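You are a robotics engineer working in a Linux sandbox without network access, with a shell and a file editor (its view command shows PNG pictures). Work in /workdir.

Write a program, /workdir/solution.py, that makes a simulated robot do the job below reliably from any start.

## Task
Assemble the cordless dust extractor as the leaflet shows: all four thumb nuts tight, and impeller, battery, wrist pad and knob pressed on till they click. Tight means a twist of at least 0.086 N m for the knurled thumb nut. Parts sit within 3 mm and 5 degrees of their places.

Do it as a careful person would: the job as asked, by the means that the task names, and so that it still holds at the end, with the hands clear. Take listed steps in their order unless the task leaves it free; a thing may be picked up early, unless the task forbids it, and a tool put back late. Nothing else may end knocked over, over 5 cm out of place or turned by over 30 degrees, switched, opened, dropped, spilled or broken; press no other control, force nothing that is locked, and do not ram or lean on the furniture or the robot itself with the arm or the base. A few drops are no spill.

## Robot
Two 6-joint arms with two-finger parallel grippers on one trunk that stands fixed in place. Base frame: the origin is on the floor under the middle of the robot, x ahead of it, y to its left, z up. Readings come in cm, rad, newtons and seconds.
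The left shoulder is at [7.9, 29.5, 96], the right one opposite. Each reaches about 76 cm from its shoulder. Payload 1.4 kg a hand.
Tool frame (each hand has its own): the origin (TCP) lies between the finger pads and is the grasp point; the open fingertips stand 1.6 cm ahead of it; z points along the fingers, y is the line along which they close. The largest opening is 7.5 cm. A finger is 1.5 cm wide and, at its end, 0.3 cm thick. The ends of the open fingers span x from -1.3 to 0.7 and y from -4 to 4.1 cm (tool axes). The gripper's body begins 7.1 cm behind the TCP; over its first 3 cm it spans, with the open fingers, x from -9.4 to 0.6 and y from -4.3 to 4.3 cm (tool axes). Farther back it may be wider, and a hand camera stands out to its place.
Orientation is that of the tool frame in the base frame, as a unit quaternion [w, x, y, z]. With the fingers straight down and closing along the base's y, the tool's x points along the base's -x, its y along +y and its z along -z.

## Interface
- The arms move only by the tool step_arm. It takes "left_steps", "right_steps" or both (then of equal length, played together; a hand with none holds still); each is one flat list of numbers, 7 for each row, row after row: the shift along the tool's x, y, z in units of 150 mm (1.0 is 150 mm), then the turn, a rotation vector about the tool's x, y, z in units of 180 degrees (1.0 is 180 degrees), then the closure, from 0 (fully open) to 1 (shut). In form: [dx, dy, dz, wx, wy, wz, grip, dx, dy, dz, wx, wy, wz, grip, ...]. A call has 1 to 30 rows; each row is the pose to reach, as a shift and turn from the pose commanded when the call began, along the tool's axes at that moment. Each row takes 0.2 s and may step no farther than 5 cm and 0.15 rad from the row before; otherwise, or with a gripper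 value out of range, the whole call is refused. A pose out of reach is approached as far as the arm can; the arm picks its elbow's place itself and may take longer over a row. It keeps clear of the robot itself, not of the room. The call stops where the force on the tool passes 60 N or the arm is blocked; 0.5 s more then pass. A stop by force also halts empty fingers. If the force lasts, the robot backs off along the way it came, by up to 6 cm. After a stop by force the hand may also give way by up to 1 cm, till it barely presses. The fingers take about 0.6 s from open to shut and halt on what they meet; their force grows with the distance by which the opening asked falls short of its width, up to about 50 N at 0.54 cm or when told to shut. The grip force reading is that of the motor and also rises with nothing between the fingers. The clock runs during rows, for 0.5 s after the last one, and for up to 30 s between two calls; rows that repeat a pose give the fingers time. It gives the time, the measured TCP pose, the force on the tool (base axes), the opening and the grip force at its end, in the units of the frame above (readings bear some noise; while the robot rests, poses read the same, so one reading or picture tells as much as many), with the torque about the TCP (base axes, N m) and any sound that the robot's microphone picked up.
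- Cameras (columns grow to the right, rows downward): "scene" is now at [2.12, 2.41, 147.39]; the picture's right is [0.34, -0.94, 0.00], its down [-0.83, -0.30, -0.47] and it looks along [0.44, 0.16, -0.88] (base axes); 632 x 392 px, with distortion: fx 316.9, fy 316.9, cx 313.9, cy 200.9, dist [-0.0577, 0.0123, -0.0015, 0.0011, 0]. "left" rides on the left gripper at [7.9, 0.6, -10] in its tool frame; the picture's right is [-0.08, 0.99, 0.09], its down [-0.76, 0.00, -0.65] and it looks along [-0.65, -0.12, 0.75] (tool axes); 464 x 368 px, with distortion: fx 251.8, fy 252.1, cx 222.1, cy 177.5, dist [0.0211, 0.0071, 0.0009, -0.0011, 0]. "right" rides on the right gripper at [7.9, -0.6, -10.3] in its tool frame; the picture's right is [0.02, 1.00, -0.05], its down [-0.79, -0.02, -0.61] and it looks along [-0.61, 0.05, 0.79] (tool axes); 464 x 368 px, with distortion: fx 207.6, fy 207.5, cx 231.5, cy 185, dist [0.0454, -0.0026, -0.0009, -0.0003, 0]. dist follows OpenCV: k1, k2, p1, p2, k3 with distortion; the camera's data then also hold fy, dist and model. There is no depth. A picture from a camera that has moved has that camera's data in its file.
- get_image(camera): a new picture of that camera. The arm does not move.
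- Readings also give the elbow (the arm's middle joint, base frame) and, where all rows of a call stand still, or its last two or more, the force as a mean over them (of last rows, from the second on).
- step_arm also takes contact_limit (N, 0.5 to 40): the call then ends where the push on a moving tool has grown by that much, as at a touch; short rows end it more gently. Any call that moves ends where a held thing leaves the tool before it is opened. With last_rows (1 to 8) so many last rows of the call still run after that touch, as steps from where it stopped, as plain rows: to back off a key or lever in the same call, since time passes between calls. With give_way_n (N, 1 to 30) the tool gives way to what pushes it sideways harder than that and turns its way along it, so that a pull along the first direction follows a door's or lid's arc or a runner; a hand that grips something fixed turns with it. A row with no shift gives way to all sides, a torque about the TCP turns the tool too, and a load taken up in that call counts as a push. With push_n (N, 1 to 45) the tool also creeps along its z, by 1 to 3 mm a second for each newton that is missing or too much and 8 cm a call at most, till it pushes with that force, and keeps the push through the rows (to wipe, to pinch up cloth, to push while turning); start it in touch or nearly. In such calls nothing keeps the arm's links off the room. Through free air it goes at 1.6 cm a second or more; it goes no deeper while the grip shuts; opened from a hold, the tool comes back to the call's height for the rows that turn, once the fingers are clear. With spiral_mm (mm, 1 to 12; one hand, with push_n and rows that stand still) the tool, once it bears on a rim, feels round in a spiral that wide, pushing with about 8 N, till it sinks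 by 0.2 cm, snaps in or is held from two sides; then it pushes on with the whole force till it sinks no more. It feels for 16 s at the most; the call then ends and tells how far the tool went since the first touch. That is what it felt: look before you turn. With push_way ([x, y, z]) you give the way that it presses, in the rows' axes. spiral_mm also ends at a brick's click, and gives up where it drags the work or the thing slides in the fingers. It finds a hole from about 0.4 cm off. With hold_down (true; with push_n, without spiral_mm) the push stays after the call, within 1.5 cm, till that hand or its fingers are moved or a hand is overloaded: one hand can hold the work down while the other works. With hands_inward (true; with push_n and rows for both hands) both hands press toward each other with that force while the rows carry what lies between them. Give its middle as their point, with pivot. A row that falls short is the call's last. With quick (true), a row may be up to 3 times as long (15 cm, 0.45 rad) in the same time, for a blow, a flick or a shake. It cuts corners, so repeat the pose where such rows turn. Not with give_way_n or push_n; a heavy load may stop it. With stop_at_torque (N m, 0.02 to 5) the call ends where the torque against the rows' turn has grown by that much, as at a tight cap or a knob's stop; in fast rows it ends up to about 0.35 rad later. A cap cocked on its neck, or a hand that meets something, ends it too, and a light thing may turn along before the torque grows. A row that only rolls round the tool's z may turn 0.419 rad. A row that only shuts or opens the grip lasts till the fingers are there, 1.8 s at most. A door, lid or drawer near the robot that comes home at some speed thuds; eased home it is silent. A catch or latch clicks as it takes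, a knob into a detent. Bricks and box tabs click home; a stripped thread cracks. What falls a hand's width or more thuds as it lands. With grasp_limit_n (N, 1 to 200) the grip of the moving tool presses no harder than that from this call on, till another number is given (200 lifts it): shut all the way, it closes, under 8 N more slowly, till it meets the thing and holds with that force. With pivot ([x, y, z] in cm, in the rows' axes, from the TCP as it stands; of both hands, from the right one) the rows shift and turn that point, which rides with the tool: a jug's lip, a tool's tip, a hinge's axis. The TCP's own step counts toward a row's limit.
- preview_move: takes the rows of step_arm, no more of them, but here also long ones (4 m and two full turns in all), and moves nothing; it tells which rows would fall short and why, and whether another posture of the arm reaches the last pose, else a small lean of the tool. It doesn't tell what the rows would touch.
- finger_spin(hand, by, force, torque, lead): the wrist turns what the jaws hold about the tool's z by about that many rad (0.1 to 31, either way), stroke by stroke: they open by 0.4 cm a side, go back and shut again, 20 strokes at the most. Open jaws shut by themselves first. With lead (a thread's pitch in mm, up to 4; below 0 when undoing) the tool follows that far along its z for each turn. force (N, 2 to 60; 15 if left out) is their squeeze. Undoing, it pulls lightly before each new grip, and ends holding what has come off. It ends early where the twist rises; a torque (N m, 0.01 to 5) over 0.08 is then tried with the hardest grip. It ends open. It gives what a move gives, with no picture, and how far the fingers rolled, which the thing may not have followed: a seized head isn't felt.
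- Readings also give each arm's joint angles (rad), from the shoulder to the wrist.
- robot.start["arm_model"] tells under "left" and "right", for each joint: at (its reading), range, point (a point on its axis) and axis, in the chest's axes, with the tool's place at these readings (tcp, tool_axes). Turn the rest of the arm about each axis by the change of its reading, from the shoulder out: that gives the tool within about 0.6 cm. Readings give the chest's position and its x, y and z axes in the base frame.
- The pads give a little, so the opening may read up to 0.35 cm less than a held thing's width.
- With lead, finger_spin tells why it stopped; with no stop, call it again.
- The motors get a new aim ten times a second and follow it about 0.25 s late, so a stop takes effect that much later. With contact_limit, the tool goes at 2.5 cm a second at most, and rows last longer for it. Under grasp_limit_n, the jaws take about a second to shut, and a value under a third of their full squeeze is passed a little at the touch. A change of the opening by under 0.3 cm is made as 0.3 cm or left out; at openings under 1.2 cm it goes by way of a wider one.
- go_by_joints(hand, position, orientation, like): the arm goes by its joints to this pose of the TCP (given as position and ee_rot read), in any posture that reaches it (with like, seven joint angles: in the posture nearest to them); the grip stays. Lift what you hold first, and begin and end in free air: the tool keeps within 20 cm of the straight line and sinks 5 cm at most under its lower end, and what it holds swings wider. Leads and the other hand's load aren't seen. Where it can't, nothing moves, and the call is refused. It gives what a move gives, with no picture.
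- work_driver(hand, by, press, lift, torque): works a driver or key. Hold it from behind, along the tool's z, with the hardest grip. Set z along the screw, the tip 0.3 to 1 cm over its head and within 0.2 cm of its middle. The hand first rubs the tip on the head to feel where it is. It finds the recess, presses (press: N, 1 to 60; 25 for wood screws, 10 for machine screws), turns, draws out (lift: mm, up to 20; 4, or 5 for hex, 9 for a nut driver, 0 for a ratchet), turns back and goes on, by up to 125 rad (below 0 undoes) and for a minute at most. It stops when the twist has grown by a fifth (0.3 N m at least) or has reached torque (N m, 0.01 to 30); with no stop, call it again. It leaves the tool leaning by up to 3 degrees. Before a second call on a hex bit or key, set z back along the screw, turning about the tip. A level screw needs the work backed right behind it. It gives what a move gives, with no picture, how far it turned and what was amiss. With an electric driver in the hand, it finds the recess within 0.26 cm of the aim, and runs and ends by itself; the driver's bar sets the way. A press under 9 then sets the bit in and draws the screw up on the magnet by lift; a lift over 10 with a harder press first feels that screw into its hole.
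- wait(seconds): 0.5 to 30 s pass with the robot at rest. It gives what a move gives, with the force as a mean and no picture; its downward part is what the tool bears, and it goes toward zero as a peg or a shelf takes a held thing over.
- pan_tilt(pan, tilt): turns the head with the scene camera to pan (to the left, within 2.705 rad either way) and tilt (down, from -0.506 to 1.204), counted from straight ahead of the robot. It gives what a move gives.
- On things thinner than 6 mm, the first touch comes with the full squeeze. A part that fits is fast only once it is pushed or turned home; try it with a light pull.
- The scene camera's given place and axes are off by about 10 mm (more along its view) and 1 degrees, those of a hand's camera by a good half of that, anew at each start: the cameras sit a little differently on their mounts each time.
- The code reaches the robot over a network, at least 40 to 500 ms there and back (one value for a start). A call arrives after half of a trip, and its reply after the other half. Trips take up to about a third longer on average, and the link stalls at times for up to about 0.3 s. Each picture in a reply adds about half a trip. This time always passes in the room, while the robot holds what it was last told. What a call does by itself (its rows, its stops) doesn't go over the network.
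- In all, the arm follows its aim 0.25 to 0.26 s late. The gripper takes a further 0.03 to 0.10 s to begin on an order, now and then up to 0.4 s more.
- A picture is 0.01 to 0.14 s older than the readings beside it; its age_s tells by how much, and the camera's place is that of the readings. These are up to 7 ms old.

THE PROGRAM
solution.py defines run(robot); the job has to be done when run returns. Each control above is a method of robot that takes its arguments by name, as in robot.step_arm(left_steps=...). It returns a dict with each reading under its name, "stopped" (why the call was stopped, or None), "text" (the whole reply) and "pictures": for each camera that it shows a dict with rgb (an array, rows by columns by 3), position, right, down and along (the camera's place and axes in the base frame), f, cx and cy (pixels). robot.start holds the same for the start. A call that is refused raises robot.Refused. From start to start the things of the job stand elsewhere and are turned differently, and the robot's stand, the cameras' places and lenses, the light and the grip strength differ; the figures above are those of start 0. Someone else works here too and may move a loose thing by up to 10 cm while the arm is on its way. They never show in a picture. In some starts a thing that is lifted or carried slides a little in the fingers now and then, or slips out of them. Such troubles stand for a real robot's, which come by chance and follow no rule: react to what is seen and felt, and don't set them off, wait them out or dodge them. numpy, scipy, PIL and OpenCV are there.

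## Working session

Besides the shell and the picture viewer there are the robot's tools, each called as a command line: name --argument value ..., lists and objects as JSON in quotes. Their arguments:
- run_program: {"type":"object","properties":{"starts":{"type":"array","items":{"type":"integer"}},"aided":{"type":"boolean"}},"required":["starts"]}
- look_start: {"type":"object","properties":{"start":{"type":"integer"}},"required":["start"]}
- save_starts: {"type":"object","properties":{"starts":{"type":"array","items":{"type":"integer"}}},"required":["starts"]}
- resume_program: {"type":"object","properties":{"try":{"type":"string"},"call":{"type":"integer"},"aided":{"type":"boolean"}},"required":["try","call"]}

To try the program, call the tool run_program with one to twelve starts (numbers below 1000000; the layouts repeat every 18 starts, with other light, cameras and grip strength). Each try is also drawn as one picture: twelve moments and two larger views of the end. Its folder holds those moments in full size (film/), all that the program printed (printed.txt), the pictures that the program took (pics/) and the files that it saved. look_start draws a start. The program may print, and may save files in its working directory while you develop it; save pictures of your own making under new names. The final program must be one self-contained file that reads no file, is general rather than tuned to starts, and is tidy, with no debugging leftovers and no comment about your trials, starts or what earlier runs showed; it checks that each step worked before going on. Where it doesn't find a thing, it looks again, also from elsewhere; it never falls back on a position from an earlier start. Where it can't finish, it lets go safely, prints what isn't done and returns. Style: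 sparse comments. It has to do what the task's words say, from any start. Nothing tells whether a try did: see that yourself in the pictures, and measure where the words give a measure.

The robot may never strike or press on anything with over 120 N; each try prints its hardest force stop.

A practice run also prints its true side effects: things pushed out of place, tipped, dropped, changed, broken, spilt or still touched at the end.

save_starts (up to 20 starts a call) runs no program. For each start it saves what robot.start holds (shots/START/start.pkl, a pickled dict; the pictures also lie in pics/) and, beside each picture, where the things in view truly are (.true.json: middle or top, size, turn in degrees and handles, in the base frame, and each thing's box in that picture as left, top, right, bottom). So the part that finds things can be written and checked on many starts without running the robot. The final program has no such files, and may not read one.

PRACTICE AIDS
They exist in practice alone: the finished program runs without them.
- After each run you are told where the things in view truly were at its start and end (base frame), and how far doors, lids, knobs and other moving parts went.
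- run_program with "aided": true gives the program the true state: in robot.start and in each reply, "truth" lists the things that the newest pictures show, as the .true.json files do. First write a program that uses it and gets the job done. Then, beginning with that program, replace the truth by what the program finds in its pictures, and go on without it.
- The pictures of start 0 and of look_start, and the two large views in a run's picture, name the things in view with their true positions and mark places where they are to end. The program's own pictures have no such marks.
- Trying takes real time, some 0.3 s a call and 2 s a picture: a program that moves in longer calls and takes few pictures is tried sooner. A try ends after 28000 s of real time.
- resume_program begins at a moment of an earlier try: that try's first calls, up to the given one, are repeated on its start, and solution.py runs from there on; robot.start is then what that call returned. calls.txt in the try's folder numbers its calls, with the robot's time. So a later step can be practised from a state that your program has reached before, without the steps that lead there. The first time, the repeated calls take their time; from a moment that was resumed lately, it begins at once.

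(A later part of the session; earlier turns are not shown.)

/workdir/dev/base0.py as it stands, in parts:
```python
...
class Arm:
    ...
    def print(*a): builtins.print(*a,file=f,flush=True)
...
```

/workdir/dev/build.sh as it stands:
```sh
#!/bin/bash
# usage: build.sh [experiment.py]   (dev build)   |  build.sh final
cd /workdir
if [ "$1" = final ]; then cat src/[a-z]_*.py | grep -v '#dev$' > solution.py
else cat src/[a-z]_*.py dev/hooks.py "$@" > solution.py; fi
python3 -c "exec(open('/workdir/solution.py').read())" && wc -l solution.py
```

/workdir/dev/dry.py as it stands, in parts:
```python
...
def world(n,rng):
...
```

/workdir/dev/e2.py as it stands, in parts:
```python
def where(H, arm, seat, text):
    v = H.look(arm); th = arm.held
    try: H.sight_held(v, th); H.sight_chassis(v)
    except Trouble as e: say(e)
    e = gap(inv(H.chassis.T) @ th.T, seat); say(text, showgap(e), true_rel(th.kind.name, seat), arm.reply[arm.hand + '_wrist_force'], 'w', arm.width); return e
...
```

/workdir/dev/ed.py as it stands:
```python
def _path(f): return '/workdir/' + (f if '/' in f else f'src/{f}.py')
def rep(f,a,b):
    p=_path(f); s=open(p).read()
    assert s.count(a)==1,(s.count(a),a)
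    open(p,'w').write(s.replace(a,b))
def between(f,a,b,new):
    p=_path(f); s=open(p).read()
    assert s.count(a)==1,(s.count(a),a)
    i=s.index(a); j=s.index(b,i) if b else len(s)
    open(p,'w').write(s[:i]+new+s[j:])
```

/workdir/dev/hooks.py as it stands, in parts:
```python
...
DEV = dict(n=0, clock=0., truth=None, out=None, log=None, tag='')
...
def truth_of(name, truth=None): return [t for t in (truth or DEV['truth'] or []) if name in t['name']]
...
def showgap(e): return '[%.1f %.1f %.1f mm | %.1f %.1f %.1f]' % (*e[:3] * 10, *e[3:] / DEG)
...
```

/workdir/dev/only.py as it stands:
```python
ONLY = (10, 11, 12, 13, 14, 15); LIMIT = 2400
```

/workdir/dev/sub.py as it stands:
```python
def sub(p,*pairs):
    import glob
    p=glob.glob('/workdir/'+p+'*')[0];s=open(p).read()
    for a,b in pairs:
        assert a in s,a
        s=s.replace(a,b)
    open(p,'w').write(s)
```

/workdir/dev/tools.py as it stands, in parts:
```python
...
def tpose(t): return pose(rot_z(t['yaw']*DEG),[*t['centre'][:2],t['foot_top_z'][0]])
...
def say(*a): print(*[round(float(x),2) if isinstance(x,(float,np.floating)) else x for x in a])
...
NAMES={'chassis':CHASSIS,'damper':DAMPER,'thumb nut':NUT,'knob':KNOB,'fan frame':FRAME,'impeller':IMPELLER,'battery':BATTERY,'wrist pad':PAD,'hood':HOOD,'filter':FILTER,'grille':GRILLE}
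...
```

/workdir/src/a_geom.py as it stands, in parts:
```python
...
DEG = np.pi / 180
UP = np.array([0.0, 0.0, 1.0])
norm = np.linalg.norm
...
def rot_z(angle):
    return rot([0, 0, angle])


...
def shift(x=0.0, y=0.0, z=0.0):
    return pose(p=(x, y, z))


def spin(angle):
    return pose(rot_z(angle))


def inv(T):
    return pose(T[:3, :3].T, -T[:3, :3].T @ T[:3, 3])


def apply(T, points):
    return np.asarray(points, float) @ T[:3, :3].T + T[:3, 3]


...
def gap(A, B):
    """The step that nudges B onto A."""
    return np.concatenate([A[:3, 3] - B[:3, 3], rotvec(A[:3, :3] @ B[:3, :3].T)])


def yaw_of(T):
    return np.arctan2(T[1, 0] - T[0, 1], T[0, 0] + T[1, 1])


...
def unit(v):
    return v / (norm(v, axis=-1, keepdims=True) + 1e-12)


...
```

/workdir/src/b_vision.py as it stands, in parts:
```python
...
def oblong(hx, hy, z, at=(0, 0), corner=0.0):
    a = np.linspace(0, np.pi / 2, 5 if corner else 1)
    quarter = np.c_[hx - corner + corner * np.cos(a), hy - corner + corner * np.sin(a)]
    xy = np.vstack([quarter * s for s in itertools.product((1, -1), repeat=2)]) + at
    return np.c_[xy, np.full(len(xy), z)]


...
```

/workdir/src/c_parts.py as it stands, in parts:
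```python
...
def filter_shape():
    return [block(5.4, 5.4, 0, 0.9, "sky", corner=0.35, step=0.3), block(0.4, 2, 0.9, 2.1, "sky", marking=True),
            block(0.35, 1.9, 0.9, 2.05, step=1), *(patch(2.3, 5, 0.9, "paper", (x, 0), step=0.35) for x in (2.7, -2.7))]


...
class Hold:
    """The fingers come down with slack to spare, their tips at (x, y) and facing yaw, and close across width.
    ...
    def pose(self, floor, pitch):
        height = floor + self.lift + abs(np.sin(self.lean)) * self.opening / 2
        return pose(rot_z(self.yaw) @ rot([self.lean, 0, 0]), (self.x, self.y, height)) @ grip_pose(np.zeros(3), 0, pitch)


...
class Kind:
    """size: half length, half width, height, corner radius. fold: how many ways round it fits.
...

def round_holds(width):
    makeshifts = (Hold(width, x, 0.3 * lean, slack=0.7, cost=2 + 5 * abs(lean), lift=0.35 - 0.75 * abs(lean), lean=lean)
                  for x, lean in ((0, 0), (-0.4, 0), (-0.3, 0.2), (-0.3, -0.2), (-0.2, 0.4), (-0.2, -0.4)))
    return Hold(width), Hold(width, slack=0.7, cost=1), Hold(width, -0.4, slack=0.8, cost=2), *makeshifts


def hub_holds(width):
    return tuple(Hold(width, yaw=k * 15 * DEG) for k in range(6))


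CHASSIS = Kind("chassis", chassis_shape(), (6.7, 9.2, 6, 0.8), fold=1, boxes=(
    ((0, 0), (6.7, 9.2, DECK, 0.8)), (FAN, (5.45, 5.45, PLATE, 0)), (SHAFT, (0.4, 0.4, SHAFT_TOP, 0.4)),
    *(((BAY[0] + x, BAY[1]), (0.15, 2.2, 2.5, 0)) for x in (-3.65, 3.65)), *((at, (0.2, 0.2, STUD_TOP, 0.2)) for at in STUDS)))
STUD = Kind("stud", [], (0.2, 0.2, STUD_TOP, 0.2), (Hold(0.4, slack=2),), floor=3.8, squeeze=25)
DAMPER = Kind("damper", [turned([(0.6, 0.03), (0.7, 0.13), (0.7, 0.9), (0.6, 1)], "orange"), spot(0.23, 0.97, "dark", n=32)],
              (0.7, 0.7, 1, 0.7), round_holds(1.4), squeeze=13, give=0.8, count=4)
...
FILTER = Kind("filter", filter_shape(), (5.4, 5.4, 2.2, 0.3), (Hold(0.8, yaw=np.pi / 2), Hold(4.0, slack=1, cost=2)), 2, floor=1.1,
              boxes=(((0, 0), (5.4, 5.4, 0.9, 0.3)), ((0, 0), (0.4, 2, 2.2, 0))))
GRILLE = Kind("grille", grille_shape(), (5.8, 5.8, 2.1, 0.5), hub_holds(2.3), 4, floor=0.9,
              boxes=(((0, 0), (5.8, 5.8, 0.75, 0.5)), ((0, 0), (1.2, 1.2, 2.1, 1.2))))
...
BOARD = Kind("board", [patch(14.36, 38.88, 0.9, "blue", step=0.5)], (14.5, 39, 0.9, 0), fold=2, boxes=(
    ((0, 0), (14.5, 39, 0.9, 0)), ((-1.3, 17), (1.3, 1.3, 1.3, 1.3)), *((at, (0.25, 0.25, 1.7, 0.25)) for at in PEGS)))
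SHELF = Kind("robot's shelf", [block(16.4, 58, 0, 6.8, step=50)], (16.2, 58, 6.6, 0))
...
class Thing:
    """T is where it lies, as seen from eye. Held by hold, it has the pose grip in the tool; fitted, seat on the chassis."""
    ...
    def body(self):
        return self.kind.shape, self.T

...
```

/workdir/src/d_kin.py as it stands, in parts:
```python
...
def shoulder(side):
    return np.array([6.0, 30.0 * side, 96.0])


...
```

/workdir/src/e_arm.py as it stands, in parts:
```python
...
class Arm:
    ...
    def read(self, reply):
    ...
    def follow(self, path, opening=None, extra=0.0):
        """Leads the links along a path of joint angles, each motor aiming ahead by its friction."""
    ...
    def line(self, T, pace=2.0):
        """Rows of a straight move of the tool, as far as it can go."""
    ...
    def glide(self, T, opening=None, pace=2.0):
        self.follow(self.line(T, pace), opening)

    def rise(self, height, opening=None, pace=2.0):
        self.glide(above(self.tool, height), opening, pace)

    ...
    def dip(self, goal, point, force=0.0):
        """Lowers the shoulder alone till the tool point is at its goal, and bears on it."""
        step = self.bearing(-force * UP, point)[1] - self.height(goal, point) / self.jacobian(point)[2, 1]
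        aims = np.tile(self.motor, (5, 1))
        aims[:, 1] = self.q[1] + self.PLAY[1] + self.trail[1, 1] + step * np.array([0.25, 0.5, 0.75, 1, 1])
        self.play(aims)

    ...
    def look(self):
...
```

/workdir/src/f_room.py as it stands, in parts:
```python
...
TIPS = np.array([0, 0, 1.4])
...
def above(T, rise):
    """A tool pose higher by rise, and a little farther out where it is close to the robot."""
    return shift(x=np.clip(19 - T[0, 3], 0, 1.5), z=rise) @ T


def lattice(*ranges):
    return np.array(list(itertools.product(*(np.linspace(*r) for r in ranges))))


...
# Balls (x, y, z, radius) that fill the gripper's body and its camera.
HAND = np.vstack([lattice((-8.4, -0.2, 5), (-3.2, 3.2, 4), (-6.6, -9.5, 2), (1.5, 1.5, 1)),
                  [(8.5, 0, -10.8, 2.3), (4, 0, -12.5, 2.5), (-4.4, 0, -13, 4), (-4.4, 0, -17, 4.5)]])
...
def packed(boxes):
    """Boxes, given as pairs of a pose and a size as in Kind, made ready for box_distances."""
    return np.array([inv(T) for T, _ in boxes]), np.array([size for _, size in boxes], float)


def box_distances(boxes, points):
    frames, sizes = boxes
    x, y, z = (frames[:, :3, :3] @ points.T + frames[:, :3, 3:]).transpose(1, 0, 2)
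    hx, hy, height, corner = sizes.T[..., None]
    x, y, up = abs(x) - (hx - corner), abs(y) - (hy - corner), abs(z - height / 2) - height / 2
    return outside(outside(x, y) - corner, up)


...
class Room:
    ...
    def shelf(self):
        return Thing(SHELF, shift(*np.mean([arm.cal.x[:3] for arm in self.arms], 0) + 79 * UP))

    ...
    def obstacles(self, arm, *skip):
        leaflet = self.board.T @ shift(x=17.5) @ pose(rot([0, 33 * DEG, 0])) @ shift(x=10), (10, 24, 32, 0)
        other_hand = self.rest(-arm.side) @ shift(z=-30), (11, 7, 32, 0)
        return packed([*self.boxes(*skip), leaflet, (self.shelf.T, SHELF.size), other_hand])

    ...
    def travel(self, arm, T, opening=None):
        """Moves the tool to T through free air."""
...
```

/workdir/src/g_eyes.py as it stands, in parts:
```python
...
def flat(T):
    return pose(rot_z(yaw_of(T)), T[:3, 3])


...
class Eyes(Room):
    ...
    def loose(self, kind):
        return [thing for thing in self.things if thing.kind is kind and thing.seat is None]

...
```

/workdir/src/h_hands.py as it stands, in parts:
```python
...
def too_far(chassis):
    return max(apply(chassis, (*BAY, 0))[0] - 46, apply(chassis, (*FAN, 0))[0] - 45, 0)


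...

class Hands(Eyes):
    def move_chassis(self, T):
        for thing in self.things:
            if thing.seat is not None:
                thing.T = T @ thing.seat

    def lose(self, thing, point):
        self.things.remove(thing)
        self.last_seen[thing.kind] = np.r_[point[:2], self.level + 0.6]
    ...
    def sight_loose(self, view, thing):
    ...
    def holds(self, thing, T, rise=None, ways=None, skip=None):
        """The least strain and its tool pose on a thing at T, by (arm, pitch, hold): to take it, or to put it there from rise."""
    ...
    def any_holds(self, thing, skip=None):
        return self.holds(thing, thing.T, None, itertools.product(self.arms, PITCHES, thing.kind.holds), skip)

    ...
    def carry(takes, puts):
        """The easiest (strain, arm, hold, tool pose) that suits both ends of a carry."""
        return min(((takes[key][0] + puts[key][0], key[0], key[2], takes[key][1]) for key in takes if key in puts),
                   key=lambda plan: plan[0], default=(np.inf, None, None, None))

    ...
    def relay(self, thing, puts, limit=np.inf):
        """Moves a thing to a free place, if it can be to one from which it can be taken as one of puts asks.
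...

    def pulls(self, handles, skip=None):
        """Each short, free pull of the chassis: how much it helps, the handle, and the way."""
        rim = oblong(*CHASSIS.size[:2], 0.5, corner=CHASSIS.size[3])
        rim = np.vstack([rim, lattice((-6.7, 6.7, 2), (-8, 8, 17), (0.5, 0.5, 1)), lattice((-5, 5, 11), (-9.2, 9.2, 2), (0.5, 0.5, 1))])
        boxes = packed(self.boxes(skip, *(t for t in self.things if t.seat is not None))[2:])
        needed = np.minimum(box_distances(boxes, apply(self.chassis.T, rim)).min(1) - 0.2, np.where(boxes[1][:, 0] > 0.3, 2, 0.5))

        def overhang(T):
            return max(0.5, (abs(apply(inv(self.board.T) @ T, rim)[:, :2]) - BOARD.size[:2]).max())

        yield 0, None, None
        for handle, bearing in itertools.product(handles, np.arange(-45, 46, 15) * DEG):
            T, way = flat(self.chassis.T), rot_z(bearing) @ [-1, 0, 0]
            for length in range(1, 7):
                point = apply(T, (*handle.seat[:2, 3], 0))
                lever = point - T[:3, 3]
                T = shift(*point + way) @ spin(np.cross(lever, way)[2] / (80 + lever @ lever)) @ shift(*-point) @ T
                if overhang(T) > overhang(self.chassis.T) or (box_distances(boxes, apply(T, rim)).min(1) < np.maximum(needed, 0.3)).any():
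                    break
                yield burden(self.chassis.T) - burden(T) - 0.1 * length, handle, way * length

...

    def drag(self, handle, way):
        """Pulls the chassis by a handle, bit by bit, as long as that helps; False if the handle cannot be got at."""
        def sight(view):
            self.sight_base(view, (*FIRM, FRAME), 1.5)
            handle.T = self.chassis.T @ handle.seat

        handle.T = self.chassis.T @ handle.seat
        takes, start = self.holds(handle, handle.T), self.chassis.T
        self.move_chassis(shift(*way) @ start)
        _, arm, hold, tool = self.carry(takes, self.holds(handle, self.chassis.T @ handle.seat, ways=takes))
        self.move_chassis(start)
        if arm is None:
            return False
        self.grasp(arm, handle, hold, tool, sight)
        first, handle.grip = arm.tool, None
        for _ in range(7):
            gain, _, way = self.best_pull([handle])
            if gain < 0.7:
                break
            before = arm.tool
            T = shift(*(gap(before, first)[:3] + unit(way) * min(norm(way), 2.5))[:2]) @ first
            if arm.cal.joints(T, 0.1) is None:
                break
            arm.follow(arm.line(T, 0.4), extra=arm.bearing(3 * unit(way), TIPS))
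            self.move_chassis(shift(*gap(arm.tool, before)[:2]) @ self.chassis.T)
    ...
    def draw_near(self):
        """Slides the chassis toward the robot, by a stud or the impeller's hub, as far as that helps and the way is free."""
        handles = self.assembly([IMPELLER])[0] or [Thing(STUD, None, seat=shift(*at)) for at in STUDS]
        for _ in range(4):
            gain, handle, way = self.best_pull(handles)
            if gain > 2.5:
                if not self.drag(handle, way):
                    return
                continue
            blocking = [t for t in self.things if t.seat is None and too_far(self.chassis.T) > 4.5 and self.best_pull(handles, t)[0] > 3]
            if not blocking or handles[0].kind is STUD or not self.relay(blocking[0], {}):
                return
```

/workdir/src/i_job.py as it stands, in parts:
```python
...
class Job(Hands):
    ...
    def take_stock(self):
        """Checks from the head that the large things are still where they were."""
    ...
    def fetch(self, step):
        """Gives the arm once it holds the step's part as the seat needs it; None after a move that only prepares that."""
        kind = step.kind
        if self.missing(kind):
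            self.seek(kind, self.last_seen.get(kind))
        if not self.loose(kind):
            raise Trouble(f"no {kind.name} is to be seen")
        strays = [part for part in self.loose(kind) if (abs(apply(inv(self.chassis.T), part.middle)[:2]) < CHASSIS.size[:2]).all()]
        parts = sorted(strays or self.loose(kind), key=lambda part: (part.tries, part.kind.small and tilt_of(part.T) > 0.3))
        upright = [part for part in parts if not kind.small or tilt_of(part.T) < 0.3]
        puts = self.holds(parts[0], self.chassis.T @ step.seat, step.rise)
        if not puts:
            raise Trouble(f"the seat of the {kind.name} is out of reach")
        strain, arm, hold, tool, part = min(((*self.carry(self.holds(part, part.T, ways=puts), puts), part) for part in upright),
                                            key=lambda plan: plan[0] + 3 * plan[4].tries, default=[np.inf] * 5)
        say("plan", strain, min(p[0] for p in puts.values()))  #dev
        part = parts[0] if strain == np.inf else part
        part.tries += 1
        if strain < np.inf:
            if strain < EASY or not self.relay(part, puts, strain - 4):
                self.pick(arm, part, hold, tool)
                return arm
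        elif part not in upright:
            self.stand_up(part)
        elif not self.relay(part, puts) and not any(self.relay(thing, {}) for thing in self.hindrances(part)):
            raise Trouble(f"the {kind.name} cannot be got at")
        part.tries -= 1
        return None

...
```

```bash
cd /workdir && python3 - <<'E'
exec(open('/workdir/dev/ed.py').read())
rep('f_room',"(-6.6, -9.5, 2)","(-7.5, -9.5, 2)")
rep('f_room',"""        return packed([*self.boxes(*skip), leaflet, (self.shelf.T, SHELF.size), other_hand])""",
"""        table, _, *things = self.boxes(*skip)
        board = self.board.T, np.subtract(BOARD.size, (0.2, 0.2, 0.15, 0))  # a finger may brush its edge
        return packed([table, board, *things, leaflet, (self.shelf.T, SHELF.size), other_hand])""")
between('c_parts',"def round_holds(width):","def hub_holds",'''def round_holds(width):
    awkward = (0, 0, 0.35), (-0.4, 0, 0.35), (0, 0, 0.5), (-0.3, 0.2, 0.2), (-0.2, 0.4, 0.05), (0, 0.55, 0.01), (0, 0.7, 0.01)
    makeshifts = (Hold(width, x, 0.3 * lean, slack=0.7, cost=6 * lift + 9 * abs(lean), lift=lift, lean=lean)
                  for x, slant, lift in awkward for lean in {slant, -slant})
    return Hold(width), Hold(width, slack=0.7, cost=1), Hold(width, -0.4, slack=0.8, cost=2), *makeshifts


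''')
rep('c_parts',"DAMPER = Kind(","""SPOT = Kind("spot", [], (0, 0, 1, 0), tuple(Hold(0, slack=0.3, cost=3 * abs(lean), lean=lean) for lean in np.arange(-3, 4) * 0.28))
DAMPER = Kind(""")
rep('h_hands',"""class Hands(Eyes):""",'''def remoteness(T):
    return max(min(norm((T[:3, 3] - shoulder(side))[:2]) for side in (1, -1)) - 60, 0)


class Hands(Eyes):''')
between('h_hands',"    def pulls(self, handles, skip=None):","    def drag(self",'''    def pulls(self, body, handles, skip):
        """Each short, free pull of the chassis or of a loose part: how much it helps, the handle, and the way."""
        hx, hy, _, corner = body.kind.size
        rim = np.vstack([oblong(hx, hy, 0.5, corner=corner), lattice((-hx, hx, 2), (1 - hy, hy - 1, 19), (0.5, 0.5, 1)),
                         lattice((1 - hx, hx - 1, 13), (-hy, hy, 2), (0.5, 0.5, 1))])
        load, ill = ([t for t in self.things if t.seat is not None], burden) if body is self.chassis else ([body], remoteness)
        boxes = packed(self.boxes(skip, *load)[2:])
        needed = np.minimum(box_distances(boxes, apply(body.T, rim)).min(1) - 0.2, np.where(boxes[1][:, 0] > 0.3, 2, 0.5))

        def overhang(T):
            return max(0.5, (abs(apply(inv(self.board.T) @ T, rim)[:, :2]) - BOARD.size[:2]).max())

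        yield 0, None, None
        for handle, bearing in itertools.product(handles, np.arange(-45, 46, 15) * DEG):
            T, way = flat(body.T), rot_z(bearing) @ [-1, 0, 0]
            for length in range(1, 7):
                point = apply(T, (*handle.seat[:2, 3], 0))
                lever = point - T[:3, 3]
                T = shift(*point + way) @ spin(np.cross(lever, way)[2] / (hy * hy + lever @ lever)) @ shift(*-point) @ T
                if overhang(T) > overhang(body.T) or (box_distances(boxes, apply(T, rim)).min(1) < np.maximum(needed, 0.3)).any():
                    break
                yield ill(body.T) - ill(T) - 0.1 * length, handle, way * length

    def best_pull(self, body, handles, skip=None):
        return max(self.pulls(body, handles, skip), key=lambda pull: pull[0])

    def rake(self, thing):
        """Draws a flat part nearer with the shut fingertips on top of it; False if that cannot help."""
        hx, hy, top, _ = thing.kind.boxes[0][1]
        seats = [shift(*at) for at in lattice((1.4 - hx, hx - 1.4, 4), (1.4 - hy, hy - 1.4, 4), (top, top, 1))]
        spots = sorted((Thing(SPOT, thing.T @ seat, seat=seat) for seat in seats), key=lambda spot: spot.T[0, 3])[:5]
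        takes = {spot: self.holds(spot, spot.T) for spot in spots}
        gain, spot, way = self.best_pull(thing, filter(takes.get, spots))
        if gain < 1:
            return False
        strain, arm, hold, tool = self.carry(takes[spot], takes[spot])
        say("RAKE", round(strain), spot.seat[:2, 3], way[:2], hold.lean, round(remoteness(thing.T), 1)); DEV["tag"] = "rake"  #dev
        self.travel(arm, above(spot.T @ tool, SPOT.headroom), hold.opening)
        self.sight_loose(self.look(arm), thing)
        goal = thing.T @ spot.seat @ tool
        arm.glide(shift(z=0.8) @ goal, pace=1.0)
        arm.dip(goal, TIPS, 4)
        say("  raking", showgap(gap(arm.tool, goal)), arm.q)  #dev
        arm.follow(arm.line(shift(*way) @ arm.tool, 0.3), extra=arm.bearing(2 * unit(way) - 5 * UP, TIPS))
        say("  raked", showgap(gap(arm.tool, goal)), self.look(arm) and truth_of(thing.kind.name))  #dev
        arm.rise(SPOT.headroom)
        thing.T = shift(*way) @ thing.T
        self.take_stock()
        return True

''')
rep('h_hands',"self.best_pull([handle])","self.best_pull(self.chassis, [handle])")
rep('h_hands',"gain, handle, way = self.best_pull(handles)","gain, handle, way = self.best_pull(self.chassis, handles)")
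rep('h_hands',"""            blocking = [t for t in self.things if t.seat is None and too_far(self.chassis.T) > 4.5 and self.best_pull(handles, t)[0] > 3]
            if not blocking or handles[0].kind is STUD or not self.relay(blocking[0], {}):
                return""","""            if handles[0].kind is STUD or too_far(self.chassis.T) <= 4.5:
                return
            blocking = [t for t in self.things if t.seat is None and self.best_pull(self.chassis, handles, t)[0] > 3]
            if not blocking or not self.relay(blocking[0], {}):
                return""")
rep('i_job',"""        strays = [part""","""        if kind in (FILTER, GRILLE) and remoteness(self.loose(kind)[0].T) > 3 and self.rake(self.loose(kind)[0]):
            return None
        strays = [part""")
E
python3 - <<'E'
exec(open('/workdir/dev/tools.py').read())
for n,(B,tr) in sorted(load('/workdir/dev/layouts.pkl').items()):
    print(n,[(t['name'][-6:],round(remoteness(tpose(t))+60,1)) for t in tr if remoteness(tpose(t))>0 and any(k in t['name'] for k in NAMES)],end='; ')
E
time dev/dryall 2 13 | sed 's/np.float64//g; s/array//g'
```

```text
0 []; 1 []; 2 [('filter', np.float64(66.9)), ('grille', np.float64(74.6)), ('mb nut', np.float64(60.4)), ('mb nut', np.float64(65.1))]; 3 []; 4 []; 5 []; 6 []; 7 []; 8 []; 9 []; 10 []; 11 []; 12 []; 13 []; 14 []; 15 []; 16 []; 2 (50 -0 y-45) 46s drag(50 y-45) L20|L20|R25|L30|rame L25|ller L25|R25 tR20:2.4|R35 tL29:1.4|R30 tL20:2.4|s10 R40 pe0.69 >down R24 tR20:2.4|tery R21| pad R30|knob R10|hood L25|lter rake(10, ([1.33, 1.33]), ([-2.6, -1.5]), (-0.28), (6.9)) !!filter NOGET|ille rake(10, ([-4.4 ,  1.47]), ([-5.8 , -1.55]), (0.8400000000000001), (14.6)) rake(10, ([-1.47,  1.47]), ([-6.,  0.]), (-0.56), (8.6)) s8 R35
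13 (34 13 y-83) 92s L10|L5|L15|s9 L25 >down L9|rame L10|ller L10|L10 tL10:2.4|L15 tL10:2.4|L20 tL10:2.4|standup(14) L35***^ >down standup(28) R0* >down standup(9) R40* >down L15 tL10:2.4|tery L11| pad R25|knob R25|hood L10|lter L10|ille R25
real	1m32.335s
user	2m18.035s
sys	0m0.119s
```

```bash
cd /workdir && cat > /tmp/t2.py <<'E'
import sys; sys.argv=sys.argv[:1]
exec(open('/workdir/dev/dry.py').read())
H=world(2,None)
H.chassis.T=pose(rot_z(-45*DEG),(50,-.3,H.level))
H.things=[t for t in H.things if t.kind in (CHASSIS,FILTER,GRILLE)]
im=np.full((600,700,3),255,np.uint8); s=12
P=lambda p:(int((12-p[1])*s+50),int((88-p[0])*s))
for T,(hx,hy,h,c) in H.boxes()[1:]:
    pts=apply(T,np.array([[hx,hy,0],[-hx,hy,0],[-hx,-hy,0],[hx,-hy,0]])); cv2.polylines(im,[np.array([P(p) for p in pts])],True,(0,0,0),1)
for r in (60,63): cv2.circle(im,P(shoulder(-1)),r*s,(0,0,255)); cv2.circle(im,P(shoulder(1)),r*s,(255,0,0))
cv2.imwrite('v/a.png',im)
f=H.loose(FILTER)[0]; T0=f.T; print(yaw_of(T0)/DEG,yaw_of(H.board.T)/DEG)
FILTER.holds+=tuple(Hold(0.8,yaw=np.pi/2,slack=.9,lean=l,lift=.01) for l in (.2,-.2,.3,-.3,.4,-.4,.5,-.5))
for d in (0,2,3,4,5,6):
    f.T=shift(-.87*d,-.5*d)@T0; o=H.any_holds(f); b={}
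    for (a,p,h),(st,_) in o.items(): k=(h.width,abs(h.lean)); b[k]=min(b.get(k,(99,)),(round(st),round(p/DEG)))
    print(d,round(remoteness(f.T)+60,1),b)
E
python3 /tmp/t2.py
```

```text
152.0 37.674890397236524
0 66.9 {(0.8, 0.5): (3, 35), (0.8, 0.4): (3, 40), (0.8, 0.3): (6, 40)}
2 64.9 {(0.8, 0.5): (2, 35), (0.8, 0.4): (3, 35), (0.8, 0.3): (3, 40), (0.8, 0.2): (4, 40)}
3 63.9 {(0.8, 0.5): (2, 30), (0.8, 0.4): (2, 35), (0.8, 0.3): (3, 35), (0.8, 0.2): (3, 40)}
4 62.9 {(0.8, 0.5): (2, 25), (0.8, 0.4): (2, 30), (0.8, 0.3): (3, 30), (0.8, 0.2): (3, 35)}
5 61.9 {(0.8, 0.5): (2, 20), (0.8, 0.4): (2, 25), (0.8, 0.3): (2, 35), (0.8, 0.2): (3, 35), (0.8, 0.0): (5, 40)}
6 60.9 {(0.8, 0.4): (2, 25), (0.8, 0.5): (2, 20), (0.8, 0.3): (2, 30), (0.8, 0.2): (2, 35), (0.8, 0.0): (3, 40), (4.0, 0.0): (16, 40)}
```

View /workdir/v/a.png

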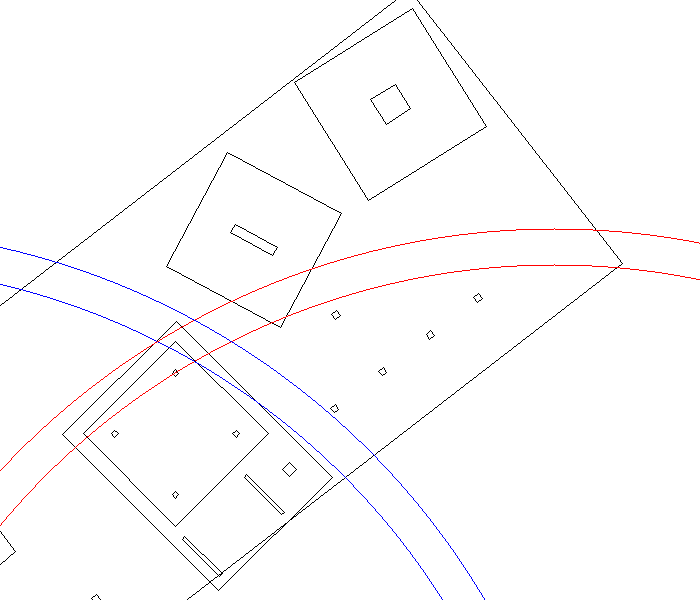

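```bash
cd /workdir && python3 - <<'E'
exec(open('/workdir/dev/ed.py').read())
between('c_parts','FILTER = Kind(','GRILLE = Kind','''FILTER = Kind("filter", filter_shape(), (5.4, 5.4, 2.2, 0.3),
              (Hold(0.8, yaw=np.pi / 2), Hold(4.0, slack=1, cost=2),
               *(Hold(0.8, yaw=np.pi / 2, slack=1.1, cost=12 * abs(lean), lift=-0.1, lean=lean) for lean in (-0.35, -0.2, 0.2, 0.35))),
              2, floor=1.1, boxes=(((0, 0), (5.4, 5.4, 0.9, 0.3)), ((0, 0), (0.4, 2, 2.2, 0))))
''')
E
time dev/dryall 2 9 4 1 | sed 's/np.float64//g; s/array//g'; echo 'DEV["loose nuts"] = 1; LIMIT = 4500' > dev/only.py; dev/build.sh dev/full.py dev/only.py
```

```text
1 (42 -6 y79) 41s drag(48 y79) R15|R15|drag(42 y79) L20|L10|rame L25|ller L20|R15 tR10:2.4|R15 tR10:2.4|R10 tR10:2.4|R15 tR10:2.4|tery s8 L35 e0.75| pad R11|knob R5|hood L22|lter R15|ille R15
2 (50 -0 y-45) 47s drag(50 y-45) L20|L20|R25|L30|rame L25|ller L25|R25 tR20:2.4|R35 tL29:1.4|R30 tL20:2.4|s10 R40 pe0.69 >down R24 tR20:2.4|tery R21| pad R30|knob R10|hood L25|lter rake(10, ([1.33, 1.33]), ([-2.6, -1.5]), (-0.28), (6.9)) R41** >down R29|ille rake(10, ([-4.4 ,  1.47]), ([-5.8 , -1.55]), (0.8400000000000001), (14.6)) rake(10, ([-1.47,  1.47]), ([-6.,  0.]), (-0.56), (8.6)) s8 R35
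4 (34 5 y89) 108s L0|s7 L20|s12 R40 >down L15|L20***^ >down R16|rame L10|ller L10|L15 tL10:2.4|R20 tR10:2.4|R10 tR10:2.4|R10 tR14:2.4|tery L0| pad R5|knob s15 L40 >down L24|hood L10|lter R15|ille R15
9 (40 1 y-94) 47s L15|L15|L15|R25|rame L15|ller L15|R15 tR14:2.4|R15 tR14:2.4|standup(30) R15* >down standup(9) R40* >down L20 tL14:2.4|-|tery L5| pad R5|knob R25|hood L15|lter R15|ille R20
2339 solution.py
real	2m35.058s
user	4m2.978s
sys	0m0.148s
```

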